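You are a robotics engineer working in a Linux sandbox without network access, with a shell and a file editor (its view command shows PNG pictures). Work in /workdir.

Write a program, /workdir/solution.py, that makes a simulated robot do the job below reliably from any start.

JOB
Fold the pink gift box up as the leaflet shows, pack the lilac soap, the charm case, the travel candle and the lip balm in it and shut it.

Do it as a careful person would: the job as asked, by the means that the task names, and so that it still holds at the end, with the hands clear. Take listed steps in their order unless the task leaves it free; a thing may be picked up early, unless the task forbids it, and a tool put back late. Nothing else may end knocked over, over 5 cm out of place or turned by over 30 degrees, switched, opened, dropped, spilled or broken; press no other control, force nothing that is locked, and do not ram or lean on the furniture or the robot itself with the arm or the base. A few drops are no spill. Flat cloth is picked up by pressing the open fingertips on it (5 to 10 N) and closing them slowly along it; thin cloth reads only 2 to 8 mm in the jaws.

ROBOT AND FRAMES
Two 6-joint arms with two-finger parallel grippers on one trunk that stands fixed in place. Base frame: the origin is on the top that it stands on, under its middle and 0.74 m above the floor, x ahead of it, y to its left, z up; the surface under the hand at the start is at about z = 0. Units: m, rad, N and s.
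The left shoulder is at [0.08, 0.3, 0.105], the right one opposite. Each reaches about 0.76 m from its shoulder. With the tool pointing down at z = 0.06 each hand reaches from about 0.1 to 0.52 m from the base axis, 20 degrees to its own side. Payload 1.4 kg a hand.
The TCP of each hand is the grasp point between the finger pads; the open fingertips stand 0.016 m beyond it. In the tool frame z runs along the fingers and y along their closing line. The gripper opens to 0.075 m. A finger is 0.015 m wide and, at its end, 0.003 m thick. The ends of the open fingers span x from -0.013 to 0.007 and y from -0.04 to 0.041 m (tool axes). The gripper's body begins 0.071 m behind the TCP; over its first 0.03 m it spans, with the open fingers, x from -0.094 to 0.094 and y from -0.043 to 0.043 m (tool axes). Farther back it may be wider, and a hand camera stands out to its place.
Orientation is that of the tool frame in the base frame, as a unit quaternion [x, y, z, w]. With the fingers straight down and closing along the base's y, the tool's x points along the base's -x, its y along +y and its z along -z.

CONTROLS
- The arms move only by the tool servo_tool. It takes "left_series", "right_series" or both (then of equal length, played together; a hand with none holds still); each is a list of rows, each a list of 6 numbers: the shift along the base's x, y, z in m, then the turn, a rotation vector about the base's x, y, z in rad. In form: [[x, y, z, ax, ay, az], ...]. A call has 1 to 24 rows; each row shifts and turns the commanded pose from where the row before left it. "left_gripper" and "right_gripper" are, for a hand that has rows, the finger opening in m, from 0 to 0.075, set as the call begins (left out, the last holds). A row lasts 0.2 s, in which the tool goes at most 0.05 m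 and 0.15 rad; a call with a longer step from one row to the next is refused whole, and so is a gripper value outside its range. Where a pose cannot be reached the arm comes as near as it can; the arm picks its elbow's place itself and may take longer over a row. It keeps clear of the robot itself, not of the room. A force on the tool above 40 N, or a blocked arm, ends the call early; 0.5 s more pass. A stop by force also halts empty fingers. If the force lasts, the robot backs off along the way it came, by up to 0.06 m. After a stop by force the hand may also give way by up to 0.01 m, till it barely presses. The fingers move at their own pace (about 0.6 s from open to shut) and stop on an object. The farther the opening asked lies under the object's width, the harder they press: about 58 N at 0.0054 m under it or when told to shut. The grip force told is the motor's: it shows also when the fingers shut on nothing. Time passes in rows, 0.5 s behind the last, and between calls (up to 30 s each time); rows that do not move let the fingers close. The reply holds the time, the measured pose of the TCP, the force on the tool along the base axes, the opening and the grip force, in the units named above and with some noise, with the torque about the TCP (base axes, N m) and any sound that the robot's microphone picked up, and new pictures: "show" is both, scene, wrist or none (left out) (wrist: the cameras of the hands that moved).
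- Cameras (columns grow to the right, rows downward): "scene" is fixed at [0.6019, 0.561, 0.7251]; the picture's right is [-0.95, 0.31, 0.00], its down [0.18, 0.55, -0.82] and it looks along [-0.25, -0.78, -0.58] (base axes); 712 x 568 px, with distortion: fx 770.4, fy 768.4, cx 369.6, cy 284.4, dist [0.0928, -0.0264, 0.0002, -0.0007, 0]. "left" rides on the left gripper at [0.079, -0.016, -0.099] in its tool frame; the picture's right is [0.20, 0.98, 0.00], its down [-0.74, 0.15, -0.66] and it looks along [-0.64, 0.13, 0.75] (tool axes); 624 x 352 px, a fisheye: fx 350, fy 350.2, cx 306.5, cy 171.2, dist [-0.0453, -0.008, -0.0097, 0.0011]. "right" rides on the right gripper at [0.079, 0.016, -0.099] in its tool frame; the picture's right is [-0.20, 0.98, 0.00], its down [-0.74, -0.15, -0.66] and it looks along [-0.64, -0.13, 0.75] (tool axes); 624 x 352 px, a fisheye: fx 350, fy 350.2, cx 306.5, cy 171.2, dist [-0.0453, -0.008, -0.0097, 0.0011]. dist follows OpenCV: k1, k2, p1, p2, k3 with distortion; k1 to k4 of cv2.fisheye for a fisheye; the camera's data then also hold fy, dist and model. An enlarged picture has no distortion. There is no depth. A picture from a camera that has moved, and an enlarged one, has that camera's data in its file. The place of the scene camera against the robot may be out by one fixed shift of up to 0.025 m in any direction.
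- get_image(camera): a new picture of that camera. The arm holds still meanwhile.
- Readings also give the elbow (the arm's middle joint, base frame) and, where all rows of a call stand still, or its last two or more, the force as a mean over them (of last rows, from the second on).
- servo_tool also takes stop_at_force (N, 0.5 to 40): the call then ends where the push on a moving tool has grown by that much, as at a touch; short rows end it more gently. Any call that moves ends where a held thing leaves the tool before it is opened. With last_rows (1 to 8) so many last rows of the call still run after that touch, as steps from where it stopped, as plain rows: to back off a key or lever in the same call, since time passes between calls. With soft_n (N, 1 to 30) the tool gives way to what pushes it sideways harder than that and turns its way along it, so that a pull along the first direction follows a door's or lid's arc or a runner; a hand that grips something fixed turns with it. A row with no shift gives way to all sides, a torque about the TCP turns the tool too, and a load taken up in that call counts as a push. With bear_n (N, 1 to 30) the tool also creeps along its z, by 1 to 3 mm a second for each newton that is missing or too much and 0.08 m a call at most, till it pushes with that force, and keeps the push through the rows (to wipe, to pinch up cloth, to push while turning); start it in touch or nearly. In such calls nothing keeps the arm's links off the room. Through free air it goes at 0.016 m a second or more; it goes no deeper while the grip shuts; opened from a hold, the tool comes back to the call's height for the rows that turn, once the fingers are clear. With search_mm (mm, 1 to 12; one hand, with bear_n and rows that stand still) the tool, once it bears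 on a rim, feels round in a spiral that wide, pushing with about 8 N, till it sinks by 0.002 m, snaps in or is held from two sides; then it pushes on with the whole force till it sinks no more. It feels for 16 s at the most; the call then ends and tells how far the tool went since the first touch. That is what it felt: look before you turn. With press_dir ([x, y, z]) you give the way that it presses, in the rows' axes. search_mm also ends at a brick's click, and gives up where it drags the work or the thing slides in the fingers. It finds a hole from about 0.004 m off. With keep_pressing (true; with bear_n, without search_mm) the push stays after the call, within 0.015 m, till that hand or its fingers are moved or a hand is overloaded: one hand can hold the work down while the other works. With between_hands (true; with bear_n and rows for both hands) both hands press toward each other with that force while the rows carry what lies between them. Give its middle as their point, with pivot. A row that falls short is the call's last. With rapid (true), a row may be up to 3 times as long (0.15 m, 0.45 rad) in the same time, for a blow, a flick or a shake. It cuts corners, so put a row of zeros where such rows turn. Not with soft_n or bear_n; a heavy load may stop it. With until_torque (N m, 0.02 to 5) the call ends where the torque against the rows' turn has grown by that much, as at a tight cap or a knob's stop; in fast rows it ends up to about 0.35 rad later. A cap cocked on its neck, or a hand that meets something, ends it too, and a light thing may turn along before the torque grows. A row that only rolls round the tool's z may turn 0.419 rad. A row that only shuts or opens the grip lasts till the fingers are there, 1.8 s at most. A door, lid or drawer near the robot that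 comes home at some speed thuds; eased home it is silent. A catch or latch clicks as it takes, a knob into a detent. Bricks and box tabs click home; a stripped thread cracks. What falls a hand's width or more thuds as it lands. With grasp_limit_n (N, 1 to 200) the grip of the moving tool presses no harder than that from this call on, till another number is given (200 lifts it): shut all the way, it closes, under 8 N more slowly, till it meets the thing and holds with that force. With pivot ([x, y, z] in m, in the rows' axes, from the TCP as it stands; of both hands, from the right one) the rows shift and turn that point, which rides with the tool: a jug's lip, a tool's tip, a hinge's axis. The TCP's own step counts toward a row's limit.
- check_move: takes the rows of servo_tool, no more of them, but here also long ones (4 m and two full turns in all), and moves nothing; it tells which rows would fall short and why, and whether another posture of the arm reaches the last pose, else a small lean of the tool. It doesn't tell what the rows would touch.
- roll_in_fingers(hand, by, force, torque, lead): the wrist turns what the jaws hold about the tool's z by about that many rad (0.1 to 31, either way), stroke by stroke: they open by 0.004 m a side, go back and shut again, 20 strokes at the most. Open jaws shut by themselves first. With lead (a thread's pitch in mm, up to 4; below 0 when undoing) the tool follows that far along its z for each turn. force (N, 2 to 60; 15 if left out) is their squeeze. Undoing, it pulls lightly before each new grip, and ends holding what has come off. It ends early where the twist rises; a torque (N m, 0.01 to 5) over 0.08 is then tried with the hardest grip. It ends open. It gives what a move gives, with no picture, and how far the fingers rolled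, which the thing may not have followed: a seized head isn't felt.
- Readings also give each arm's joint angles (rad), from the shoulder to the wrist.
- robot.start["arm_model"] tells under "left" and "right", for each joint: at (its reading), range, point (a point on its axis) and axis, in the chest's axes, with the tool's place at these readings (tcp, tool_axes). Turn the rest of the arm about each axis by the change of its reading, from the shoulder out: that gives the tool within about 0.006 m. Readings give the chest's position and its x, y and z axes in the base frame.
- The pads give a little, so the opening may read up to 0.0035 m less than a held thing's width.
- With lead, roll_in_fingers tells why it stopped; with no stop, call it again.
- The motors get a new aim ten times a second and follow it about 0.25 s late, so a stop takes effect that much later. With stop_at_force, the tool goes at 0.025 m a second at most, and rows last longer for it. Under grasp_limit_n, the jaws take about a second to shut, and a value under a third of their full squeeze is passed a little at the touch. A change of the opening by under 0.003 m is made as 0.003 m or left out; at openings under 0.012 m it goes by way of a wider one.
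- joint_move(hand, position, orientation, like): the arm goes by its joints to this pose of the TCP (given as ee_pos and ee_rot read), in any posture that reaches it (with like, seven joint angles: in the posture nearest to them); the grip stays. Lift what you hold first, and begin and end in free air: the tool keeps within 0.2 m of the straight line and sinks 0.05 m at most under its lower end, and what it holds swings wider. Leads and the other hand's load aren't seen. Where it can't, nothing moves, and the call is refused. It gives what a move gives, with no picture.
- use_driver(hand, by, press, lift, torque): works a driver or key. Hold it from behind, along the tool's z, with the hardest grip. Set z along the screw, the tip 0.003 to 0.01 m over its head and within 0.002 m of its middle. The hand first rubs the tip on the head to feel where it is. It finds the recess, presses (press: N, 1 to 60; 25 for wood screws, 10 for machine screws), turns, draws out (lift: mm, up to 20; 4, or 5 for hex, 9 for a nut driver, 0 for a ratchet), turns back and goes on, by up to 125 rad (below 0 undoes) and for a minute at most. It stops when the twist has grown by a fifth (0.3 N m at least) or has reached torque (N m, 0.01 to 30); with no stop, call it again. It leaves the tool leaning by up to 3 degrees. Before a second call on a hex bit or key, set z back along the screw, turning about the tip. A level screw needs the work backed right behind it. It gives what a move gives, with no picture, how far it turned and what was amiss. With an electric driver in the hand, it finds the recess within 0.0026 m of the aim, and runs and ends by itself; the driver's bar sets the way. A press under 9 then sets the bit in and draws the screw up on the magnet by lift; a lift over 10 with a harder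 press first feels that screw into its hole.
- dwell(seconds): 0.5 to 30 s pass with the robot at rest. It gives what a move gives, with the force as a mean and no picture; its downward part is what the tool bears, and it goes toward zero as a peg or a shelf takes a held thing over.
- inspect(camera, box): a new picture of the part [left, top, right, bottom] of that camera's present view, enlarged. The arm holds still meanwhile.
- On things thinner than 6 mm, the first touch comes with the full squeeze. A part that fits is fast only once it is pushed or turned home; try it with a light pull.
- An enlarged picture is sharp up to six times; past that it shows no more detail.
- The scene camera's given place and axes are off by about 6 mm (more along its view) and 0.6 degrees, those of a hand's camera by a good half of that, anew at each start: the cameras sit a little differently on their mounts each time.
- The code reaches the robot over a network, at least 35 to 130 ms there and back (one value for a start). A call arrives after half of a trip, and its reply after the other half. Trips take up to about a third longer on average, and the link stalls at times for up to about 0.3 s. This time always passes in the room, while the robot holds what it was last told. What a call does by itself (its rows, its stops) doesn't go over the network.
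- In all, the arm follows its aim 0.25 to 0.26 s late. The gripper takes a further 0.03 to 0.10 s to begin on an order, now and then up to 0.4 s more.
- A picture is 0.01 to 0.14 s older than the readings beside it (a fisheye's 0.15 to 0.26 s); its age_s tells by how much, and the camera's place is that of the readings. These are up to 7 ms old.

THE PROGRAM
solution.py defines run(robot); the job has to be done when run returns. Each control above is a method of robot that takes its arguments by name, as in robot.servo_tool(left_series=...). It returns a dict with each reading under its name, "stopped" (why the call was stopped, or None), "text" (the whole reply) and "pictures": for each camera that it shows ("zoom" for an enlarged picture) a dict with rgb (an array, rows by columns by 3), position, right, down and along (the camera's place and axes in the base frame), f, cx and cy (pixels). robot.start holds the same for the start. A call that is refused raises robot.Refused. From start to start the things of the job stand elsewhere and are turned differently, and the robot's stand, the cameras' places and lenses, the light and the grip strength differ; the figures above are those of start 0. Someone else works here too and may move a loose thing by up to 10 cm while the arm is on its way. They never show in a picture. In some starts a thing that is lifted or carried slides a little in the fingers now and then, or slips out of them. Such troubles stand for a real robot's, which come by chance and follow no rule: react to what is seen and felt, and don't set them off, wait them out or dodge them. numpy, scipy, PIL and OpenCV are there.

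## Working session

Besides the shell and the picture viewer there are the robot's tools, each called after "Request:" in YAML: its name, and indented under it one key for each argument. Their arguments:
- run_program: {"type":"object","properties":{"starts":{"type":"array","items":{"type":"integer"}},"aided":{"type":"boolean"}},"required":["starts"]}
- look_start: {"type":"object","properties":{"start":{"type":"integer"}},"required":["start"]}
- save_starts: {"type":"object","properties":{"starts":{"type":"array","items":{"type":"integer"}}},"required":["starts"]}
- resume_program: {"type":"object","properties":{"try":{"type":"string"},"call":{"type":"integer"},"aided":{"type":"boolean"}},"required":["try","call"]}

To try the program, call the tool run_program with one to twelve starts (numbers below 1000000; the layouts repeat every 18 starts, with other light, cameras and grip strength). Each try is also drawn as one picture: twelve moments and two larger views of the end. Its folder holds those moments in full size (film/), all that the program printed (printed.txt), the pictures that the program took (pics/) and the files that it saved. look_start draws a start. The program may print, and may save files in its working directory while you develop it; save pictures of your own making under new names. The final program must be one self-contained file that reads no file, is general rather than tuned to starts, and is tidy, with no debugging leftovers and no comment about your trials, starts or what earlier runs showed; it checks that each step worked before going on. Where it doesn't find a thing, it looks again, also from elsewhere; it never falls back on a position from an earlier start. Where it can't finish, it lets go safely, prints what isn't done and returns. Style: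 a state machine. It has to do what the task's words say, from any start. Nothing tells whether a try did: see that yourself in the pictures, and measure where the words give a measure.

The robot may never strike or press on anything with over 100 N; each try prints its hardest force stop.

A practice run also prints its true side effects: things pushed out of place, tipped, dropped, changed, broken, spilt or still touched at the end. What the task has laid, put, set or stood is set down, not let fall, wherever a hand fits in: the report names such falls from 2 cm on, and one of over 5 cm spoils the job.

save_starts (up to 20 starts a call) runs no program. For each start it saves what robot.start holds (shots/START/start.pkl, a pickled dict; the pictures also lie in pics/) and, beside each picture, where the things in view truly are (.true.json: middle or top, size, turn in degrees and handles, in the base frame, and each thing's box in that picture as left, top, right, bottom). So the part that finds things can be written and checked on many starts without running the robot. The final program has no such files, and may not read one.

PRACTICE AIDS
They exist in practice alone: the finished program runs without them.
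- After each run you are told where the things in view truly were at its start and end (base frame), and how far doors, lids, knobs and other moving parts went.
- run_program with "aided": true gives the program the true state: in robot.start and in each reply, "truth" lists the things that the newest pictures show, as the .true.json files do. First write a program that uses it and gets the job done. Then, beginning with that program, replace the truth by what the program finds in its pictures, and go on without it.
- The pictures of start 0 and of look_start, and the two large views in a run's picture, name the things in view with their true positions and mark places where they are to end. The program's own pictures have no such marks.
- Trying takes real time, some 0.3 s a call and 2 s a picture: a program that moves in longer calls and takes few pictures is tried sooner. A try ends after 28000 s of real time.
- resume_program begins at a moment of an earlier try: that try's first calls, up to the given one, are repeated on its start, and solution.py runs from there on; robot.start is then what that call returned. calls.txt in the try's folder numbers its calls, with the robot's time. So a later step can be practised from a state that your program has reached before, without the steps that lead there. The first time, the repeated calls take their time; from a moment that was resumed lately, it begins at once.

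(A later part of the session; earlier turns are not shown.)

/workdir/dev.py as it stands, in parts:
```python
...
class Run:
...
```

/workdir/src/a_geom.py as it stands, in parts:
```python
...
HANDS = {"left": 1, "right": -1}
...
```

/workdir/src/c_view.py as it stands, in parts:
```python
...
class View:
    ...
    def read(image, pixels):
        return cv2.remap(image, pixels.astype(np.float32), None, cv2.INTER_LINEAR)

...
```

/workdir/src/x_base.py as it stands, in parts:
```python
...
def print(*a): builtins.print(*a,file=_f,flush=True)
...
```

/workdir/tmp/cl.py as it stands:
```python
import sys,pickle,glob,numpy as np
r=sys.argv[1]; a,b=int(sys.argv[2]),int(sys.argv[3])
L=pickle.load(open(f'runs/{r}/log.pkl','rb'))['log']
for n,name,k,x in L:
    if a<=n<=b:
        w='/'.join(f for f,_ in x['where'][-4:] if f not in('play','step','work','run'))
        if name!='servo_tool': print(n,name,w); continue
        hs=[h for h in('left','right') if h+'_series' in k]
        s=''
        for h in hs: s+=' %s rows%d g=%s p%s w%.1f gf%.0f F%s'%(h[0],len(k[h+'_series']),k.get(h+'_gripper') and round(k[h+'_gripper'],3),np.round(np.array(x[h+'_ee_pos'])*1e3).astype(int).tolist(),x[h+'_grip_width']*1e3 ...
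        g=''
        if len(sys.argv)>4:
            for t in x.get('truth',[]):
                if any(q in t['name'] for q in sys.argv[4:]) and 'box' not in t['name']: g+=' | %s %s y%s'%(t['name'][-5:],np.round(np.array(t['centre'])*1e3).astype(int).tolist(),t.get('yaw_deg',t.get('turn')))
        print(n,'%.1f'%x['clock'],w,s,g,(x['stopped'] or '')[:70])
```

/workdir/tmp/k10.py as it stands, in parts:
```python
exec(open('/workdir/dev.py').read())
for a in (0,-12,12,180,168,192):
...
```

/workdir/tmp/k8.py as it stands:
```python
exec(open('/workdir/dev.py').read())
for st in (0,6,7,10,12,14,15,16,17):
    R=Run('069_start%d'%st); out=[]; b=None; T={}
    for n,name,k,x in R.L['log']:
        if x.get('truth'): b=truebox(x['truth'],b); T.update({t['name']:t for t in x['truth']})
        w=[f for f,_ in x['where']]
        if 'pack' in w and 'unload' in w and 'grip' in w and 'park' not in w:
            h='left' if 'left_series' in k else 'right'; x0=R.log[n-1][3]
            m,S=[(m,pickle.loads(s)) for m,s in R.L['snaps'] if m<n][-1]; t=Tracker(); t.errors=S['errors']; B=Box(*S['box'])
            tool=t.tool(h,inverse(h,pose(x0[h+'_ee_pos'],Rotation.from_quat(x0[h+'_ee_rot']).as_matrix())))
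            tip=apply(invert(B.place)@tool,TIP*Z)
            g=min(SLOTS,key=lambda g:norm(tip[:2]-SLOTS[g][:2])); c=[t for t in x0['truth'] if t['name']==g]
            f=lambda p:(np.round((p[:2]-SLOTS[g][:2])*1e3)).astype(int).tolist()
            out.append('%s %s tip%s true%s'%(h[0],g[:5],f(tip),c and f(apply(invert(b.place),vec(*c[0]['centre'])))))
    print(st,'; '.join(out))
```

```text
truly, at the end (base frame, m): pink gift box middle [0.302, 0.13, 0.002], turned -171.0 degrees; lilac soap middle [0.253, 0.113, 0.016], turned -170.0 degrees; pink gift box inside top [0.303, 0.128, 0.003], turned -171.0 degrees; charm case middle [0.351, 0.157, 0.018], turned -170.0 degrees; travel candle middle [0.315, 0.096, 0.017], turned 13.0 degrees; lip balm middle [0.299, 0.153, 0.015], turned -60.0 degrees; pink gift box lid middle [0.309, 0.089, 0.089], turned to 60.8 degrees (shut 90.0, open 0.0); pink gift box lid flap middle [0.3, 0.145, 0.138], turned to 40.2 degrees (shut 90.0, open 0.0); pink gift box right lid wing middle [0.22, 0.088, 0.08], turned to 87.4 degrees (shut 90.0, open 0.0); pink gift box wall top middle [0.292, 0.193, 0.045], turned to 77.7 degrees (shut 90.0, open 0.0); pink gift box left lid wing middle [0.393, 0.116, 0.081], turned to 87.1 degrees (shut 90.0, open 0.0); pink gift box back wall middle [0.314, 0.057, 0.022], turned to 69.5 degrees (shut 90.0, open 0.0); pink gift box front wall middle [0.292, 0.196, 0.023], turned to 89.5 degrees (shut 90.0, open 0.0); pink gift box inner wall middle [0.293, 0.189, 0.025], turned to 101.1 degrees (shut 90.0, open 0.0); pink gift box right back ear middle [0.244, 0.063, 0.023], turned to 104.2 degrees (shut 90.0, open 0.0); pink gift box left back ear middle [0.379, 0.085, 0.023], turned to 104.8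 degrees (shut 90.0, open 0.0)
truly, parts that move: pink gift box left front ear turns from 90 (shut) to 0 (open) degrees: -0 at the start, -1.4 to 159.2 on the way, 90.6 at the end; pink gift box wall top turns from 90 (shut) to 0 (open) degrees: -0 at the start, -0 to 86.3 on the way, 77.7 at the end; pink gift box inner wall turns from 90 (shut) to 0 (open) degrees: 0 at the start, 0 to 111.5 on the way, 101.1 at the end; pink gift box front wall turns from 90 (shut) to 0 (open) degrees: -0 at the start, -0.3 to 90.7 on the way, 89.5 at the end; pink gift box left side turns from 90 (shut) to 0 (open) degrees: 0 at the start, 0 to 135.9 on the way, 88.6 at the end; pink gift box right front ear turns from 90 (shut) to 0 (open) degrees: -0 at the start, -1.4 to 132.5 on the way, 89.5 at the end; pink gift box left back ear turns from 90 (shut) to 0 (open) degrees: 0 at the start, -1.4 to 167 on the way, 104.8 at the end; pink gift box right side turns from 90 (shut) to 0 (open) degrees: 0 at the start, 0 to 135.8 on the way, 88.6 at the end

start 49: the program ran to its end; ended at 998 s after 592 calls; force stops 0; side effects: none; picture: runs/071_start49/film.png
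truly, at the start (base frame, m): pink gift box middle [0.268, -0.167, 0.002], turned 103.0 degrees; lilac soap middle [0.27, -0.5, 0.013], turned 25.0 degrees; pink gift box inside top [0.267, -0.167, 0.003], turned 103.0 degrees; charm case middle [0.163, -0.427, 0.015], turned 30.0 degrees; travel candle middle [0.173, 0.002, 0.014], turned -116.0 degrees; lip balm middle [0.331, 0.038, 0.012], turned -29.0 degrees; pink gift box left lid wing middle [0.122, -0.307, 0.002], turned to 0.0 degrees (shut 90.0, open 0.0); pink gift box left back ear middle [0.209, -0.297, 0.002], turned to 0.0 degrees (shut 90.0, open 0.0); pink gift box right front ear middle [0.33, -0.036, 0.002], turned to -0.0 degrees (shut 90.0, open 0.0); pink gift box left side middle [0.294, -0.277, 0.002], turned to 0.0 degrees (shut 90.0, open 0.0); pink gift box right side middle [0.243, -0.056, 0.002], turned to 0.0 degrees (shut 90.0, open 0.0); pink gift box left front ear middle [0.382, -0.256, 0.002], turned to -0.0 degrees (shut 90.0, open 0.0); pink gift box inner wall middle [0.402, -0.135, 0.002], turned to 0.0 degrees (shut 90.0, open 0.0); pink gift box lid middle [0.102, -0.206, 0.002], turned to -0.0 degrees (shut 90.0, open 0.0)
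truly, at the end (base frame, m): pink gift box middle [0.277, 0.096, 0.002], turned -176.0 degrees; pink gift box inside top [0.277, 0.094, 0.003], turned -176.0 degrees; pink gift box lid middle [0.278, 0.088, 0.045], turned to 92.9 degrees (shut 90.0, open 0.0); pink gift box wall top middle [0.273, 0.159, 0.045], turned to 83.4 degrees (shut 90.0, open 0.0); pink gift box left lid wing middle [0.365, 0.097, 0.029], turned to 88.6 degrees (shut 90.0, open 0.0); pink gift box left back ear middle [0.349, 0.037, 0.023], turned to 89.3 degrees (shut 90.0, open 0.0); pink gift box back wall middle [0.282, 0.028, 0.023], turned to 87.0 degrees (shut 90.0, open 0.0); pink gift box left side middle [0.369, 0.102, 0.023], turned to 89.1 degrees (shut 90.0, open 0.0); pink gift box lid flap middle [0.273, 0.151, 0.028], turned to 84.9 degrees (shut 90.0, open 0.0); pink gift box inner wall middle [0.273, 0.156, 0.024], turned to 97.2 degrees (shut 90.0, open 0.0); pink gift box front wall middle [0.273, 0.162, 0.023], turned to 89.4 degrees (shut 90.0, open 0.0); pink gift box right side middle [0.186, 0.089, 0.023], turned to 89.1 degrees (shut 90.0, open 0.0)
truly, parts that move: pink gift box left lid wing turns from 90 (shut) to 0 (open) degrees: 0 at the start, 0 to 172 on the way, 88.6 at the end; pink gift box left back ear turns from 90 (shut) to 0 (open) degrees: 0 at the start, -1.3 to 165 on the way, 89.3 at the end; pink gift box right front ear turns from 90 (shut) to 0 (open) degrees: -0 at the start, -1.3 to 133.9 on the way, 89.5 at the end; pink gift box left side turns from 90 (shut) to 0 (open) degrees: 0 at the start, 0 to 136.3 on the way, 89.1 at the end; pink gift box right side turns from 90 (shut) to 0 (open) degrees: 0 at the start, 0 to 136.2 on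 the way, 89.1 at the end; pink gift box left front ear turns from 90 (shut) to 0 (open) degrees: -0 at the start, -1.7 to 159.1 on the way, 89.5 at the end; pink gift box inner wall turns from 90 (shut) to 0 (open) degrees: 0 at the start, 0 to 114.4 on the way, 97.2 at the end; pink gift box lid turns from 90 (shut) to 0 (open) degrees: -0 at the start, -0.9 to 92.9 on the way, 92.9 at the end

start 52: the program ran to its end; ended at 750 s after 469 calls; force stops 0; side effects: pamper box roll is still touched; pamper box inner is still touched; pamper box left side is still touched; picture: runs/071_start52/film.png
truly, at the start (base frame, m): pink gift box middle [0.178, 0.081, 0.002], turned -94.0 degrees; lilac soap middle [0.14, -0.135, 0.013], turned -19.0 degrees; pink gift box inside top [0.18, 0.081, 0.003], turned -94.0 degrees; charm case middle [0.292, -0.111, 0.015], turned 151.0 degrees; travel candle middle [0.274, 0.423, 0.014], turned 93.0 degrees; lip balm middle [0.162, 0.417, 0.012], turned 13.0 degrees; pink gift box right lid wing middle [0.344, -0.035, 0.002], turned to 0.0 degrees (shut 90.0, open 0.0); pink gift box right back ear middle [0.257, -0.039, 0.002], turned to 0.0 degrees (shut 90.0, open 0.0); pink gift box right side middle [0.17, -0.032, 0.002], turned to 0.0 degrees (shut 90.0, open 0.0); pink gift box lid flap middle [0.427, 0.062, 0.002], turned to -0.0 degrees (shut 90.0, open 0.0); pink gift box lid middle [0.349, 0.068, 0.002], turned to -0.0 degrees (shut 90.0, open 0.0); pink gift box back wall middle [0.266, 0.074, 0.002], turned to -0.0 degrees (shut 90.0, open 0.0); pink gift box right front ear middle [0.08, -0.025, 0.002], turned to -0.0 degrees (shut 90.0, open 0.0)
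truly, at the end (base frame, m): pink gift box middle [0.26, -0.004, 0.001], turned 156.0 degrees; lilac soap middle [0.23, 0.561, 0.013], turned 136.0 degrees; pink gift box inside top [0.259, -0.005, 0.003], turned 156.0 degrees; charm case middle [0.333, 0.538, 0.015], turned -137.0 degrees; travel candle middle [0.196, 0.654, 0.014], turned 123.0 degrees; lip balm middle [0.093, 0.604, 0.012], turned -168.0 degrees; pink gift box left back ear middle [0.295, -0.093, 0.024], turned to 79.5 degrees (shut 90.0, open 0.0); pink gift box left side middle [0.345, -0.041, 0.023], turned to 87.2 degrees (shut 90.0, open 0.0); pink gift box right front ear middle [0.216, 0.071, 0.026], turned to 116.7 degrees (shut 90.0, open 0.0); pink gift box inner wall middle [0.277, 0.035, 0.047], turned to 92.5 degrees (shut 90.0, open 0.0); pink gift box wall top middle [0.285, 0.055, 0.048], turned to 7.1 degrees (shut 90.0, open 0.0); pink gift box front wall middle [0.286, 0.056, 0.023], turned to 92.5 degrees (shut 90.0, open 0.0); pink gift box right side middle [0.174, 0.034, 0.023], turned to 83.4 degrees (shut 90.0, open 0.0); pink gift box left front ear middle [0.346, 0.004, 0.024], turned to 141.4 degrees (shut 90.0, open 0.0); pink gift box back wall middle [0.224, -0.085, 0.002], turned to 0.4 degrees (shut 90.0, open 0.0); pink gift box right back ear middle [0.169, -0.036, 0.025], turned to 84.6 degrees (shut 90.0, open 0.0)
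truly, parts that move: pink gift box right lid wing turns from 90 (shut) to 0 (open) degrees: 0 at the start, 0 to 0.8 on the way, 0.7 at the end; pink gift box right back ear turns from 90 (shut) to 0 (open) degrees: 0 at the start, -1.3 to 165.1 on the way, 84.6 at the end; pink gift box right side turns from 90 (shut) to 0 (open) degrees: 0 at the start, 0 to 136.4 on the way, 83.4 at the end; pink gift box lid flap turns from 90 (shut) to 0 (open) degrees: -0 at the start, -0 to 0.8 on the way, 0.7 at the end; pink gift box lid turns from 90 (shut) to 0 (open) degrees: -0 at the start, -0.3 to 0.2 on the way, -0.1 at the end; pink gift box back wall turns from 90 (shut) to 0 (open) degrees: -0 at the start, -3.1 to 1.6 on the way, 0.4 at the end; pink gift box right front ear turns from 90 (shut) to 0 (open) degrees: -0 at the start, -1.3 to 131.2 on the way, 116.7 at the end; pink gift box left back ear turns from 90 (shut) to 0 (open) degrees: 0 at the start, -1.6 to 164.2 on the way, 79.5 at the end

start 43: the program ran to its end; ended at 858 s after 510 calls; force stops 0; side effects: none; picture: runs/071_start43/film.png
truly, at the start (base frame, m): pink gift box middle [0.265, -0.342, 0.002], turned 66.0 degrees; lilac soap middle [0.115, -0.592, 0.013], turned -172.0 degrees; pink gift box inside top [0.264, -0.341, 0.003], turned 66.0 degrees; charm case middle [0.318, -0.644, 0.015], turned 15.0 degrees; travel candle middle [0.2, -0.096, 0.014], turned 151.0 degrees; lip balm middle [0.32, -0.092, 0.012], turned 122.0 degrees; pink gift box right front ear middle [0.394, -0.275, 0.002], turned to -0.0 degrees (shut 90.0, open 0.0); pink gift box front wall middle [0.346, -0.378, 0.002], turned to -0.0 degrees (shut 90.0, open 0.0); pink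 gift box wall top middle [0.369, -0.388, 0.002], turned to -0.0 degrees (shut 90.0, open 0.0); pink gift box right side middle [0.311, -0.239, 0.002], turned to 0.0 degrees (shut 90.0, open 0.0); pink gift box inner wall middle [0.391, -0.398, 0.002], turned to 0.0 degrees (shut 90.0, open 0.0); pink gift box right back ear middle [0.231, -0.203, 0.002], turned to 0.0 degrees (shut 90.0, open 0.0); pink gift box left front ear middle [0.302, -0.482, 0.002], turned to -0.0 degrees (shut 90.0, open 0.0); pink gift box back wall middle [0.185, -0.306, 0.002], turned to -0.0 degrees (shut 90.0, open 0.0); pink gift box left side middle [0.22, -0.446, 0.002], turned to 0.0 degrees (shut 90.0, open 0.0); pink gift box right lid wing middle [0.148, -0.178, 0.002], turned to 0.0 degrees (shut 90.0, open 0.0)
truly, at the end (base frame, m): pink gift box middle [0.269, 0.09, 0.002], turned -175.0 degrees; pink gift box inside top [0.269, 0.088, 0.003], turned -175.0 degrees; pink gift box lid middle [0.269, 0.083, 0.044], turned to 93.4 degrees (shut 90.0, open 0.0); pink gift box wall top middle [0.263, 0.153, 0.045], turned to 90.0 degrees (shut 90.0, open 0.0); pink gift box left lid wing middle [0.356, 0.093, 0.028], turned to 87.9 degrees (shut 90.0, open 0.0); pink gift box left back ear middle [0.341, 0.033, 0.023], turned to 89.3 degrees (shut 90.0, open 0.0); pink gift box back wall middle [0.275, 0.022, 0.023], turned to 87.0 degrees (shut 90.0, open 0.0); pink gift box left side middle [0.36, 0.098, 0.023], turned to 89.4 degrees (shut 90.0, open 0.0); pink gift box lid flap middle [0.264, 0.145, 0.026], turned to 84.4 degrees (shut 90.0, open 0.0); pink gift box inner wall middle [0.264, 0.15, 0.023], turned to 90.7 degrees (shut 90.0, open 0.0); pink gift box left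 front ear middle [0.328, 0.159, 0.023], turned to 89.5 degrees (shut 90.0, open 0.0); pink gift box front wall middle [0.263, 0.157, 0.023], turned to 89.4 degrees (shut 90.0, open 0.0); pink gift box right lid wing middle [0.182, 0.078, 0.028], turned to 88.0 degrees (shut 90.0, open 0.0); pink gift box right side middle [0.177, 0.082, 0.023], turned to 89.2 degrees (shut 90.0, open 0.0)
truly, parts that move: pink gift box right front ear turns from 90 (shut) to 0 (open) degrees: -0 at the start, -1.5 to 131.7 on the way, 89.5 at the end; pink gift box front wall turns from 90 (shut) to 0 (open) degrees: -0 at the start, -0.4 to 91.6 on the way, 89.4 at the end; pink gift box wall top turns from 90 (shut) to 0 (open) degrees: -0 at the start, -0 to 98.6 on the way, 90 at the end; pink gift box right side turns from 90 (shut) to 0 (open) degrees: 0 at the start, 0 to 136.4 on the way, 89.2 at the end; pink gift box inner wall turns from 90 (shut) to 0 (open) degrees: 0 at the start, 0 to 111.1 on the way, 90.7 at the end; pink gift box right back ear turns from 90 (shut) to 0 (open) degrees: 0 at the start, -1.5 to 164.6 on the way, 89.3 at the end; pink gift box left front ear turns from 90 (shut) to 0 (open) degrees: -0 at the start, -1.3 to 160.2 on the way, 89.5 at the end; pink gift box back wall turns from 90 (shut) to 0 (open) degrees: -0 at the start, -0.6 to 90.6 on the way, 87 at the end

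start 5: the program ran to its end; ended at 975 s after 567 calls; force stops 0; side effects: none; picture: runs/071_start5/film.png
truly, at the start (base frame, m): pink gift box middle [0.322, 0.24, 0.002], turned 116.0 degrees; lilac soap middle [0.224, 0.012, 0.013], turned 120.0 degrees; pink gift box inside top [0.32, 0.239, 0.003], turned 116.0 degrees; charm case middle [0.014, 0.126, 0.015], turned 166.0 degrees; travel candle middle [0.253, 0.443, 0.014], turned 104.0 degrees; lip balm middle [0.296, 0.539, 0.012], turned -97.0 degrees; pink gift box right front ear middle [0.354, 0.381, 0.002], turned to -0.0 degrees (shut 90.0, open 0.0); pink gift box right side middle [0.273, 0.342, 0.002], turned to 0.0 degrees (shut 90.0, open 0.0); pink gift box right back ear middle [0.194, 0.303, 0.002], turned to 0.0 degrees (shut 90.0, open 0.0); pink gift box right lid wing middle [0.121, 0.256, 0.002], turned to 0.0 degrees (shut 90.0, open 0.0); pink gift box front wall middle [0.401, 0.278, 0.002], turned to -0.0 degrees (shut 90.0, open 0.0); pink gift box wall top middle [0.424, 0.289, 0.002], turned to -0.0 degrees (shut 90.0, open 0.0); pink gift box inner wall middle [0.446, 0.3, 0.002], turned to 0.0 degrees (shut 90.0, open 0.0); pink gift box left back ear middle [0.292, 0.1, 0.002], turned to 0.0 degrees (shut 90.0, open 0.0); pink gift box left lid wing middle [0.21, 0.071, 0.002], turned to 0.0 degrees (shut 90.0, open 0.0); pink gift box back wall middle [0.243, 0.201, 0.002], turned to -0.0 degrees (shut 90.0, open 0.0)
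truly, at the end (base frame, m): pink gift box middle [0.29, 0.086, 0.002], turned -177.0 degrees; pink gift box inside top [0.29, 0.085, 0.003], turned -177.0 degrees; charm case middle [0.343, 0.102, 0.018], turned -178.0 degrees; pink gift box lid middle [0.29, 0.079, 0.044], turned to 93.3 degrees (shut 90.0, open 0.0); pink gift box wall top middle [0.286, 0.15, 0.045], turned to 86.9 degrees (shut 90.0, open 0.0); pink gift box left lid wing middle [0.377, 0.087, 0.028], turned to 89.7 degrees (shut 90.0, open 0.0); pink gift box lid flap middle [0.287, 0.142, 0.026], turned to 84.5 degrees (shut 90.0, open 0.0); pink gift box left side middle [0.382, 0.092, 0.023], turned to 89.2 degrees (shut 90.0, open 0.0); pink gift box inner wall middle [0.287, 0.146, 0.024], turned to 93.6 degrees (shut 90.0, open 0.0); pink gift box left back ear middle [0.361, 0.027, 0.023], turned to 89.3 degrees (shut 90.0, open 0.0); pink gift box back wall middle [0.294, 0.019, 0.023], turned to 87.1 degrees (shut 90.0, open 0.0); pink gift box left front ear middle [0.351, 0.153, 0.023], turned to 89.5 degrees (shut 90.0, open 0.0); pink gift box front wall middle [0.286, 0.153, 0.023], turned to 89.4 degrees (shut 90.0, open 0.0); pink gift box right side middle [0.198, 0.081, 0.023], turned to 89.2 degrees (shut 90.0, open 0.0)
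truly, parts that move: pink gift box right front ear turns from 90 (shut) to 0 (open) degrees: -0 at the start, -1.4 to 133.8 on the way, 89.5 at the end; pink gift box right side turns from 90 (shut) to 0 (open) degrees: 0 at the start, 0 to 136.2 on the way, 89.2 at the end; pink gift box right back ear turns from 90 (shut) to 0 (open) degrees: 0 at the start, -1.4 to 164.4 on the way, 89.4 at the end; pink gift box right lid wing turns from 90 (shut) to 0 (open) degrees: 0 at the start, 0 to 172 on the way, 90.5 at the end; pink gift box front wall turns from 90 (shut) to 0 (open) degrees: -0 at the start, -0.3 to 90.7 on the way, 89.4 at the end; pink gift box wall top turns from 90 (shut) to 0 (open) degrees: -0 at the start, -0 to 89.1 on the way, 86.9 at the end; pink gift box inner wall turns from 90 (shut) to 0 (open) degrees: 0 at the start, 0 to 112.8 on the way, 93.6 at the end; pink gift box left back ear turns from 90 (shut) to 0 (open) degrees: 0 at the start, -1.3 to 164.9 on the way, 89.3 at the end
```

```bash
cd /workdir && ./out . '*' 'TROUBLE|END|CRASH'
```

```text
#### 071_start37
!! TROUBLE stopped in row 11 (right hand): the force on the tool passed its limit at 40 N (the readings are from after the stop); the commanded pose is now the measured o
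!! TROUBLE stopped in row 11 (right hand): the force on the tool passed its limit at 40 N (the readings are from after the stop); the commanded pose is now the measured o
!! TROUBLE stopped in row 9 (right hand): the force on the tool passed its limit at 40 N (the readings are from after the stop); the commanded pose is now the measured on
!! TROUBLE stopped in row 8 (right hand): the force on the tool passed its limit at 40 N (the readings are from after the stop); the commanded pose is now the measured on
!! TROUBLE stopped in row 11 (right hand): the force on the tool passed its limit at 40 N (the readings are from after the stop); the commanded pose is now the measured o
== END recover 143 t229 (276,-112,2) h-13 
#### 071_start39
!! TROUBLE stopped in row 10 (left hand): the force on the tool passed its limit at 40 N (the readings are from after the stop); the commanded pose is now the measured on
!! TROUBLE stopped in row 11 (left hand): the force on the tool passed its limit at 40 N (the readings are from after the stop); the commanded pose is now the measured on
== END done 870 t1325 (280,93,2) h94 ba=87 li=93 tu=85 be+90 w+89 be-90 w-89
#### 071_start41
== END done 559 t932 (292,85,2) h94 ba=87 li=93 tu=85 be+90 w+89 be-89 w-88
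#### 071_start43
== END done 508 t856 (269,90,2) h95 ba=87 li=93 tu=84 be+89 w+88 be-89 w-88
#### 071_start44
!! TROUBLE an arm fell short of its path ['clear_table', 'park', 'carry', 'carry', 'pick', 'pick', 'lower', 'play']
!! TROUBLE stopped in row 8 (right hand): the held thing left the tool; the commanded pose is now the measured one ['lock_front', 'travel', 'play']
!! TROUBLE the inner wall does not come down ['roll_front']
!! TROUBLE the inner wall does not come down ['roll_front']
!! TROUBLE the inner wall does not come down ['roll_front']
== END recover 396 t670 (264,1,2) h66 fr=5 to=72 in=113 s+64 fe+112 be+84 s-87 fe-78 be-85
#### 071_start45
!! TROUBLE stopped in row 6 (right hand): the held thing left the tool; the commanded pose is now the measured one ['clear_table', 'park', 'carry', 'carry', 'ferry', 'pla
!! TROUBLE the travel candle is not where it was seen ['clear_table', 'park', 'carry', 'carry', 'hover']
== END done 674 t1082 (282,80,2) h93 ba=87 li=93 tu=85 be+89 w+89 be-89 w-88
#### 071_start47
!! TROUBLE the lid is not over the box ['tuck_in']
!! TROUBLE an arm fell short of its path ['raise_lid', 'pose_arms', 'play']
!! TROUBLE the lid is not over the box ['tuck_in']
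!! TROUBLE the lid is not over the box ['tuck_in']
!! TROUBLE the lid is not over the box ['tuck_in']
== END recover 603 t1046 (302,130,2) h99 ba=69 li=61 tu=40 be+104 w+87 be-105 w-87
#### 071_start49
!! TROUBLE the lilac soap is not where it was seen ['pack', 'carry', 'carry', 'hover']
!! TROUBLE stopped in row 10 (right hand): the held thing left the tool; the commanded pose is now the measured one ['pack', 'carry', 'carry', 'ferry', 'play']
== END done 591 t996 (278,96,2) h94 ba=87 li=93 tu=85 be+89 w+89 be-89 w-89
#### 071_start5
== END done 565 t973 (290,86,2) h93 ba=87 li=93 tu=84 be+89 w+90 be-89 w-90
#### 071_start52
!! TROUBLE stopped in row 4 (right hand): the held thing left the tool; the commanded pose is now the measured one ['lock_front', 'travel', 'play']
!! TROUBLE the right hand cannot reach its goal ['lock_front', 'settle', 'solve']
!! TROUBLE the inner wall does not come down ['roll_front']
!! TROUBLE an ear is in the inner wall's way ['roll_front']
!! TROUBLE the inner wall does not come down ['roll_front']
== END recover 468 t750 (260,-4,2) h66 fr=92 to=7 in=92 s+83 fe+117 be+85 s-87 fe-142 be-80
```

```bash
cd /workdir
./out 071 37 | sed -n '11,40p' | cut -c1-140; grep TROUBLE runs/071_start37/out.txt | sed 's/.*\[/[/' | head -2;  grep TROUBLE runs/071_start39/out.txt | sed 's/.*\[/[/'; ./out 071 39 '==' | cut -c1-110 | head -50
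```

```text
== clear_table 16 t22 (237,-318,2) h-15 
  . pick r 12 level 10
  . put trave [19, -7] [ 0.18 -0.59] [  31. -260.]
== clear_table 39 t55 (236,-318,2) h-15 
  . pick r 12 level 10
  . put lip b [19, -9] [ 0.28 -0.66] [  92. -311.]
== clear_table 59 t82 (236,-318,2) h-15 
== centre_blank 59 t82 (236,-318,2) h-15 
== recover 61 t88 (249,-253,2) h-13 
!! TROUBLE stopped in row 11 (right hand): the force on the tool passed its limit at 40 N (the readings are from after the stop); the comman
   61  (249,-253,2) h-13  | w 75.0 0.0 F [0, 0, 0] [-2, 0, 2]
== survey 64 t90 (249,-253,2) h-13 
  . look 67 s q0.82 +18 +7 -0.0
  . look 68 l q0.00 +18 +7 -0.0
  . look 70 l q0.00 +18 +7 -0.0
  . look 72 r q0.66 +17 +7 +0.0
  . look 74 r q0.66 +18 +6 +0.0
  . look 76 r q0.77 +18 +6 +0.1
  . look 78 r q0.83 +18 +6 +0.1
  . gifts lilac [22, 13] charm [17, 9] trave [17, 7] lip b [20, 7]
== clear_table 79 t113 (249,-253,2) h-13 
== centre_blank 79 t113 (249,-253,2) h-13 
== recover 82 t124 (258,-204,2) h-12 
!! TROUBLE stopped in row 11 (right hand): the force on the tool passed its limit at 40 N (the readings are from after the stop); the comman
   82  (258,-204,2) h-12  | w 75.0 0.0 F [0, -1, 0] [-2, 0, 0]
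== survey 84 t126 (258,-204,2) h-12 
  . look 87 s q0.83 +19 +6 +0.0
  . look 88 l q0.98 +20 +3 +0.2
  . look 90 l q0.00 +20 +3 +0.2
  . look 92 r q0.74 +18 +4 +0.1
['centre_blank', 'drag', 'play']
['centre_blank', 'drag', 'play']
['centre_blank', 'drag', 'play']
['centre_blank', 'drag', 'play']
#### 071_start39
== survey 1 t1 (201,117,2) h-5 
== clear_table 18 t26 (201,117,2) h-5 
== clear_table 40 t61 (201,117,2) h-5 
== clear_table 62 t87 (201,117,2) h-5 
== clear_table 82 t112 (201,117,2) h-5 
== clear_table 101 t137 (201,117,2) h-5 
== centre_blank 101 t137 (201,117,2) h-5 
== recover 103 t144 (208,86,2) h-8 
== survey 106 t146 (208,86,2) h-8 
== clear_table 123 t172 (208,86,2) h-8 
== centre_blank 123 t172 (208,86,2) h-8 
== recover 126 t183 (218,44,2) h-11 
== survey 128 t185 (218,44,2) h-11 
== clear_table 147 t212 (218,44,2) h-11 
== centre_blank 147 t212 (218,44,2) h-11 
== calibrate 147 t212 (218,44,2) h-11 
== overhang 174 t262 (218,44,2) h-11 
== overhang 180 t275 (326,6,2) h1 
== overhang 186 t287 (342,3,2) h1 
== lift_sides 186 t287 (342,3,2) h1 
== lift_sides 200 t307 (303,2,2) h0 s+38 s-37
== fold_side 200 t307 (303,2,2) h0 s+38 s-37
== fold_side 214 t332 (294,0,2) h-0 s+69 s-36
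== fold_side 227 t356 (292,3,2) h0 s+68 s-69
== fold_ear 227 t356 (292,3,2) h0 s+68 s-69
== fold_ear 242 t390 (302,3,2) h5 s+68 be+86 s-69
== fold_ear 257 t418 (294,1,2) h4 s+69 fe+68 be+85 s-68
== fold_ear 272 t452 (299,-5,2) h-6 s+69 fe+68 be+85 s-69 be-87
== fold_ear 287 t481 (297,-4,2) h-5 s+69 fe+68 be+85 s-69 fe-79 be-86
== raise_front 287 t481 (297,-4,2) h-5 s+69 fe+68 be+85 s-69 fe-79 be-86
== roll_front 305 t513 (266,4,2) h66 fr=43 s+63 fe+68 be+85 s-92 fe-90 be-86
== lock_front 330 t544 (265,1,2) h67 fr=90 to=68 in=112 s+88 fe+90 be+85 s-88 fe-90 be-86
== check_front 353 t576 (261,-4,2) h67 fr=89 to=82 in=97 s+89 fe+90 be+85 s-89 fe-90 be-86
== fold_tuck 353 t576 (261,-4,2) h67 fr=89 to=82 in=97 s+89 fe+90 be+85 s-89 fe-90 be-86
== fold_tuck 377 t613 (273,79,2) h108 ba=18 tu=44 be+85 be-86
== fold_wing 377 t613 (273,79,2) h108 ba=18 tu=44 be+85 be-86
== fold_wing 392 t640 (156,-5,2) h180 ba=17 tu=44 be+85 be-86
== fold_wing 404 t664 (154,7,2) h179 ba=16 tu=43 be+85 w+67 be-86
== fold_wing 418 t691 (157,-2,2) h179 ba=16 tu=43 be+85 w+67 be-86 w-67
== crease_wings 418 t691 (157,-2,2) h179 ba=16 tu=43 be+85 w+67 be-86 w-67
== crease_wings 428 t706 (161,0,2) h173 ba=16 tu=43 be+85 w+89 be-86 w-90
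== pack 428 t706 (161,0,2) h173 ba=16 tu=43 be+85 w+89 be-86 w-90
== pack 443 t732 (272,83,2) h95 ba=15 tu=43 be+85 w+89 be-86 w-90
== pack 469 t770 (272,83,2) h95 ba=15 tu=43 be+85 w+89 be-86 w-90
== pack 495 t811 (272,83,2) h95 ba=15 tu=43 be+85 w+89 be-86 w-90
== pack 518 t841 (272,83,2) h95 ba=15 tu=43 be+85 w+89 be-86 w-90
== pack 541 t871 (272,83,2) h95 ba=16 tu=43 be+85 w+89 be-86 w-90
== pack 563 t899 (272,83,2) h95 ba=16 tu=43 be+85 w+89 be-86 w-89
== pack 585 t928 (272,83,2) h95 ba=15 tu=43 be+85 w+89 be-86 w-89
```

```bash
cd /workdir && ./out 071 39 | sed -n '/== pack 518/,$p' | grep -E 'put|gifts' | cut -c1-110; python3 tmp/cl.py 071_start37 60 62;  python3 tmp/cl.py 071_start39 102 104; cat > tmp/k11.py <<'E'
exec(open('/workdir/dev.py').read())
for d in sorted(glob.glob('runs/0{69,71}*'.replace('{69,71}','[67][19]'))):
    r=d.split('/')[-1]
    if r[:3] not in('069','071'): continue
    R=Run(r); o=[]
    for n,name,k,x in R.L['log']:
        w=[f for f,_ in x['where']]
        if w[-2:]==['drag','play']:
            o.append(w[-3][:2]+':'+','.join('%s z%.0f F%.0f'%(h[0],x[h+'_ee_pos'][2]*1e3,x[h+'_wrist_force'][2]) for h in HANDS if h+'_series' in k))
    print(r,' | '.join(o[:4]))
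E
python3 tmp/k11.py
```

```text
  . gifts lilac [-5, -2] charm [-6, -1] trave [-6, -1] lip b [-6, -2]
  . put charm [-5, -2] [0.33 0.1 ] [ -2. -14.]
  . gifts lilac [-4, -3] charm [-5, -1] trave [-6, -1] lip b [-6, -2]
  . put charm [-5, -1] [0.33 0.1 ] [ -4. -14.]
  . gifts lilac [-5, -3] charm [-5, -1] trave [-6, -1] lip b [-6, -2]
  . put charm [-6, -2] [0.33 0.1 ] [ -3. -14.]
  . gifts lilac [-5, -3] charm [-5, -1] trave [-6, -1] lip b [-6, -2]
  . put charm [-5, -2] [0.33 0.1 ] [ -3. -13.]
  . gifts lilac [-5, -2] charm [-4, -1] trave [-6, -1] lip b [-6, -2]
  . put charm [-5, -2] [0.33 0.1 ] [ -2. -13.]
  . gifts lilac [-4, -3] charm [-5, -2] trave [-6, -1] lip b [-6, -2]
  . put charm [-4, -2] [0.33 0.1 ] [ -2. -10.]
  . gifts lilac [-4, -3] charm [-3, -1] trave [-6, -1] lip b [-6, -2]
  . put charm [-4, -1] [0.33 0.1 ] [-3. -9.]
  . gifts lilac [-4, -3] charm [-4, -1] trave [-6, -1] lip b [-6, -2]
  . put charm [-5, -1] [0.33 0.1 ] [-1. -9.]
  . gifts lilac [-4, -3] charm [-4, -1] trave [-6, -1] lip b [-6, -2]
  . put charm [-5, -2] [0.33 0.1 ] [ -3. -10.]
  . gifts lilac [-3, -3] charm [-4, -1] trave [-6, -1] lip b [-6, -2]
  . put charm [-4, -2] [0.33 0.1 ] [-2. -9.]
  . gifts lilac [-3, -3] charm [-3, -2] trave [-6, -1] lip b [-6, -2]
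  . put charm [-5, -2] [0.33 0.1 ] [-1. -5.]
  . gifts lilac [-4, -3] charm [-4, -1] trave [-6, -1] lip b [-6, -2]
  . put trave [-4, -3] [0.28 0.05] [1. 1.]
  . gifts lilac [-4, -3] charm [-4, -2] trave [-4, -2] lip b [-6, -2]
  . put lip b [-1, -1] [0.27 0.1 ] [-1.  1.]
  . gifts lilac [-4, -4] charm [-4, -2] trave [-4, -2] lip b [-4, -2]
60 85.7 centre_blank/drag/travel  r rows17 g=0.0 p[220, -307, 32] w0.0 gf40 F[0, 1, 1]  
61 88.5 centre_blank/drag  r rows24 g=None p[235, -244, 19] w0.0 gf0 F[-2, 0, 2]  stopped in row 11 (right hand): the force on the tool passed its limit
62 get_image recover/zoom/picture/picture
102 142.0 centre_blank/drag/travel  l rows22 g=0.0 p[248, 118, 38] w0.0 gf44 F[-1, 0, 1]  
103 144.5 centre_blank/drag  l rows13 g=None p[253, 83, 24] w0.0 gf0 F[0, 0, 0]  stopped in row 10 (left hand): the force on the tool passed its limit 
104 get_image recover/zoom/picture/picture
069_start0 ce:r z18 F11 | ce:r z19 F12 | ov:l z18 F5,r z18 F8
069_start10 ce:r z21 F9 | ov:l z19 F8,r z18 F8 | ov:l z19 F10,r z18 F8
069_start12 ce:l z23 F6 | ce:l z24 F6 | ov:l z19 F5,r z24 F6
069_start14 ce:r z15 F11 | ce:r z15 F8 | ov:l z20 F8,r z15 F7 | ov:l z19 F10,r z15 F8
069_start15 ov:l z21 F10,r z20 F5 | ov:l z21 F5,r z20 F6
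069_start16 ov:l z18 F13,r z19 F8 | ov:l z18 F10,r z20 F4 | ov:l z18 F8,r z20 F4 | ov:l z18 F9,r z20 F4
069_start17 ce:r z27 F9 | ov:l z18 F8,r z23 F7 | ov:l z18 F8,r z23 F7
069_start5 
069_start6 ce:r z19 F12 | ce:r z20 F11 | ov:l z19 F8,r z19 F5 | ov:l z18 F9,r z19 F5
069_start7 ce:r z21 F2 | ce:r z19 F6 | ce:r z22 F3 | ov:l z16 F6,r z19 F4
071_start37 ce:r z19 F2 | ce:r z19 F0 | ce:r z19 F1 | ce:r z18 F2
071_start39 ce:l z24 F0 | ce:l z24 F1 | ov:l z20 F12,r z20 F5 | ov:l z20 F10,r z20 F6
071_start41 ce:l z29 F11 | ov:l z22 F7,r z24 F4 | ov:l z21 F6,r z24 F9
071_start43 ce:r z21 F4 | ce:r z22 F4 | ov:l z16 F6,r z19 F5 | ov:l z16 F7,r z19 F7
071_start44 ce:r z20 F13 | ce:r z20 F11 | ov:l z18 F8,r z18 F10 | ov:l z18 F8,r z18 F10
071_start45 ce:r z20 F7 | ov:l z22 F8,r z17 F6 | ov:l z22 F8,r z17 F8
071_start47 ce:l z26 F11 | ce:l z26 F10 | ov:l z21 F6,r z18 F3 | ov:l z20 F8,r z18 F7
071_start49 ce:r z19 F8 | ov:l z20 F5,r z19 F6 | ov:l z20 F8,r z18 F6
071_start5 ce:l z30 F10 | ov:l z21 F5,r z24 F5 | ov:l z21 F8,r z24 F7
071_start52 ov:l z18 F6,r z19 F8 | ov:l z18 F7,r z20 F8 | ov:l z18 F9,r z20 F2 | ov:l z18 F11,r z20 F6
```

```bash
cd /workdir && ./out 071 39 | sed -n '/== pack 443/,/== pack 585/p' | grep -E 'put|pick|==' | cut -c1-60; python3 tmp/cl.py 071_start39 497 515 charm | cut -c1-125; for s in 41 43 45 47 49 5; do ./out 071 $s | sed -n '/== pack/,$p' | grep -E 'put|pick' | sed -e 's/  \. put//' -e 's/  \. pick//' -e 's/\[[^]]*\] \[[^]]*\]//' -e 's/  */ /g' | tr '\n' ' '; echo; done
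```

```text
== pack 443 t732 (272,83,2) h95 ba=15 tu=43 be+85 w+89 be-86
  . pick l 12 level 4
  . put lilac [-5, 3] [0.22 0.07] [-7. -1.]
== pack 469 t770 (272,83,2) h95 ba=15 tu=43 be+85 w+89 be-86
  . pick r 40 level 3
  . put charm [-6, 0] [0.33 0.1 ] [ -2. -14.]
== pack 495 t811 (272,83,2) h95 ba=15 tu=43 be+85 w+89 be-86
  . pick l 0 level 22
  . put charm [-6, -2] [0.33 0.1 ] [ -4. -14.]
== pack 518 t841 (272,83,2) h95 ba=15 tu=43 be+85 w+89 be-86
  . pick l 0 level 26
  . put charm [-5, -2] [0.33 0.1 ] [ -2. -14.]
== pack 541 t871 (272,83,2) h95 ba=16 tu=43 be+85 w+89 be-86
  . pick l 0 level 26
  . put charm [-5, -1] [0.33 0.1 ] [ -4. -14.]
== pack 563 t899 (272,83,2) h95 ba=16 tu=43 be+85 w+89 be-86
  . pick l 0 level 26
  . put charm [-6, -2] [0.33 0.1 ] [ -3. -14.]
== pack 585 t928 (272,83,2) h95 ba=15 tu=43 be+85 w+89 be-86
497 819.3 carry/hover/travel  l rows14 g=0.075 p[323, 94, 82] w75.0 gf0 F[1, 0, 1]  |  case [338, 102, 18] yNone 
498 get_image carry/hover/picture/picture
499 820.2 pick/pick/move  l rows1 g=0.054 p[330, 96, 68] w53.9 gf0 F[-2, 1, -1]  |  case [338, 102, 18] yNone 
500 821.2 pick/pick/lower  l rows2 g=None p[336, 94, 54] w53.9 gf0 F[1, 0, 1]  |  case [338, 102, 18] yNone 
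501 822.2 pick/pick/lower  l rows2 g=None p[336, 96, 37] w53.9 gf0 F[1, -2, 8]  |  case [338, 102, 18] yNone 
502 823.1 pick/pick/lower  l rows2 g=None p[337, 95, 36] w53.9 gf0 F[-1, -1, 19]  |  case [338, 102, 18] yNone 
503 824.2 pick/pick/lower  l rows2 g=None p[336, 95, 38] w53.9 gf0 F[1, -1, 1]  |  case [338, 102, 18] yNone 
504 825.0 pick/pick/move  l rows1 g=None p[325, 97, 40] w53.9 gf0 F[0, 1, -1]  |  case [338, 102, 18] yNone 
505 825.8 pick/pick/settle  l rows1 g=None p[328, 93, 44] w53.9 gf0 F[2, 0, 1]  |  case [338, 102, 18] yNone 
506 827.3 pick/pick/grip  l rows1 g=0.0 p[327, 93, 44] w39.7 gf57 F[-1, 1, 0]  |  case [339, 99, 18] yNone 
507 828.7 carry/carry/ferry  l rows4 g=None p[326, 96, 101] w39.7 gf56 F[1, 0, 0]  |  case [336, 101, 75] yNone 
508 830.0 carry/carry/lower  l rows3 g=None p[325, 95, 72] w39.7 gf57 F[1, -1, 0]  |  case [336, 101, 46] yNone 
509 831.1 carry/carry/lower  l rows3 g=None p[327, 95, 46] w39.7 gf57 F[-1, 0, 0]  |  case [338, 100, 20] yNone 
510 832.1 carry/carry/lower  l rows2 g=None p[327, 94, 42] w39.7 gf56 F[2, 1, 16]  |  case [339, 100, 18] yNone 
511 832.9 carry/carry/lower  l rows1 g=None p[327, 94, 44] w39.7 gf56 F[2, -1, 1]  |  case [339, 100, 18] yNone 
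512 833.7 carry/unload/grip  l rows1 g=0.052 p[327, 94, 43] w51.5 gf0 F[1, 0, 0]  |  case [339, 100, 18] yNone 
513 834.9 carry/unload/rise  l rows3 g=None p[326, 96, 91] w51.5 gf0 F[-1, 0, -1]  |  case [339, 100, 18] yNone 
514 836.3 carry/carry/move  l rows4 g=0.075 p[311, 95, 76] w74.7 gf0 F[1, -1, 0]  |  case [339, 100, 18] yNone 
515 get_image carry/carry/picture/picture
 l 12 level 6  lilac [-8. 2.]  l 12 level 8  charm [-1. -4.]  l 12 level 8  trave [-1. 2.]  l 12 level 6  lip b [-2. -0.] 
 r 12 level 4  lilac [-1. 2.]  r 26 level 7  charm [-6. -1.]  r 12 level 3  trave [-6. -0.]  r 26 level 7  lip b [-6. 3.] 
 r 12 level 1  lilac [1. 2.]  r 26 level 4  charm [-8. -1.]  r 12 level 2  trave [-3. -1.]  r 26 level 5  lip b [-7. 3.] 
 l 12 level 6  lilac [-7. 0.]  l 12 level 7  charm [-0. 1.]  l 12 level 6  trave [-3. 1.]  l 12 level 6  lip b [-1. 3.] 
 r 12 level -0  r 12 level -1  lilac [ 6. -1.]  r 26 level 2  charm [-0. -5.]  r 12 level 3  trave [-1. -1.]  r 26 level 2  lip b [ 0. -2.] 
 l 12 level 6  lilac [-10. 1.]  l 12 level 6  charm [-3. -0.]  l 12 level 8  trave [-5. 1.]  l 12 level 5  lip b [-2. 3.] 
```

```bash
cd /workdir && sed -i "s/for st in (0,6,7,10,12,14,15,16,17):/for st in sys.argv[1:]:/; s/Run('069_start%d'%st)/Run(st)/" tmp/k8.py && python3 tmp/k8.py 071_start{41,43,45,47,49} 071_start5/; python3 tmp/cl.py 071_start39 473 489 charm | cut -c1-125
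```

```text
071_start41 l lilac tip[-1, 2] true[-8, 1]; l charm tip[-1, 0] true[-1, -4]; l trave tip[-1, 1] true[-1, 2]; l lip b tip[-1, -1] true[-2, 0]
071_start43 r lilac tip[0, 1] true[-1, 2]; r charm tip[-3, -1] true[-6, -1]; r trave tip[0, -1] true[-6, 0]; r lip b tip[-1, 0] true[-4, 3]
071_start45 r lilac tip[0, 3] true[1, 2]; r charm tip[-3, 1] true[-4, -2]; r trave tip[-1, 0] true[-3, -1]; r lip b tip[-3, 3] true[-4, 2]
071_start47 l lilac tip[0, 0] true[-7, 0]; l charm tip[0, 0] true[-1, 0]; l trave tip[1, 0] true[-3, 1]; l lip b tip[1, -1] true[-1, 3]
071_start49 r lilac tip[0, -1] true[6, -1]; r charm tip[0, -3] true[0, -5]; r trave tip[0, -1] true[0, -1]; r lip b tip[0, -3] true[0, -2]
473 779.9 pick/pick/move  r rows3 g=0.066 p[261, -488, 64] w66.0 gf0 F[0, 2, 0]  |  case [267, -501, 15] yNone 
474 780.9 pick/pick/lower  r rows2 g=None p[265, -491, 49] w66.0 gf0 F[1, 0, 0]  |  case [267, -501, 15] yNone 
475 781.9 pick/pick/lower  r rows2 g=None p[266, -490, 25] w66.0 gf0 F[0, 1, 1]  |  case [267, -501, 15] yNone 
476 782.9 pick/pick/lower  r rows2 g=None p[265, -490, 17] w66.0 gf1 F[0, 6, 14]  |  case [267, -501, 15] yNone 
477 783.7 pick/pick/lower  r rows1 g=None p[264, -490, 18] w66.0 gf0 F[2, 2, 3]  |  case [267, -501, 15] yNone 
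478 784.5 pick/pick/move  r rows1 g=None p[262, -484, 19] w66.0 gf0 F[0, -1, -1]  |  case [267, -501, 15] yNone 
479 785.3 pick/pick/settle  r rows1 g=None p[266, -482, 22] w66.0 gf0 F[-1, 0, -1]  |  case [267, -501, 15] yNone 
480 786.1 pick/pick/settle  r rows1 g=None p[268, -482, 24] w66.0 gf0 F[-1, -1, -2]  |  case [267, -501, 15] yNone 
481 787.6 pick/pick/grip  r rows1 g=0.0 p[268, -482, 24] w39.7 gf56 F[-1, -1, 0]  |  case [269, -502, 15] yNone 
482 793.1 carry/carry/ferry  r rows24 g=None p[319, -78, 112] w39.7 gf56 F[-1, -2, -1]  |  case [340, -89, 104] yNone 
483 795.5 carry/carry/ferry  r rows9 g=None p[316, 98, 90] w39.7 gf56 F[0, -3, -1]  |  case [338, 96, 81] yNone 
484 796.5 carry/carry/lower  r rows2 g=None p[317, 101, 73] w39.7 gf56 F[-1, 0, 1]  |  case [339, 99, 64] yNone 
485 797.7 carry/carry/lower  r rows3 g=None p[316, 104, 41] w39.7 gf56 F[0, 0, 0]  |  case [338, 102, 32] yNone 
486 798.7 carry/carry/lower  r rows2 g=None p[316, 104, 27] w39.7 gf56 F[-1, 0, 7]  |  case [338, 103, 18] yNone 
487 799.6 carry/carry/lower  r rows1 g=None p[316, 104, 28] w39.7 gf56 F[0, -1, 3]  |  case [338, 102, 18] yNone 
488 800.5 carry/unload/grip  r rows1 g=0.052 p[317, 104, 28] w51.5 gf0 F[1, 2, 2]  |  case [338, 103, 18] yNone 
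489 801.7 carry/unload/rise  r rows3 g=None p[314, 100, 72] w51.5 gf0 F[0, -1, -2]  |  case [338, 102, 18] yNone Traceback (most recent call last):
  File "/workdir/tmp/k8.py", line 3, in <module>
    R=Run(st); out=[]; b=None; T={}
  File "<string>", line 22, in __init__
NotADirectoryError: [Errno 20] Not a directory: '/workdir/runs/071_start5/calls.txt/log.pkl'
```

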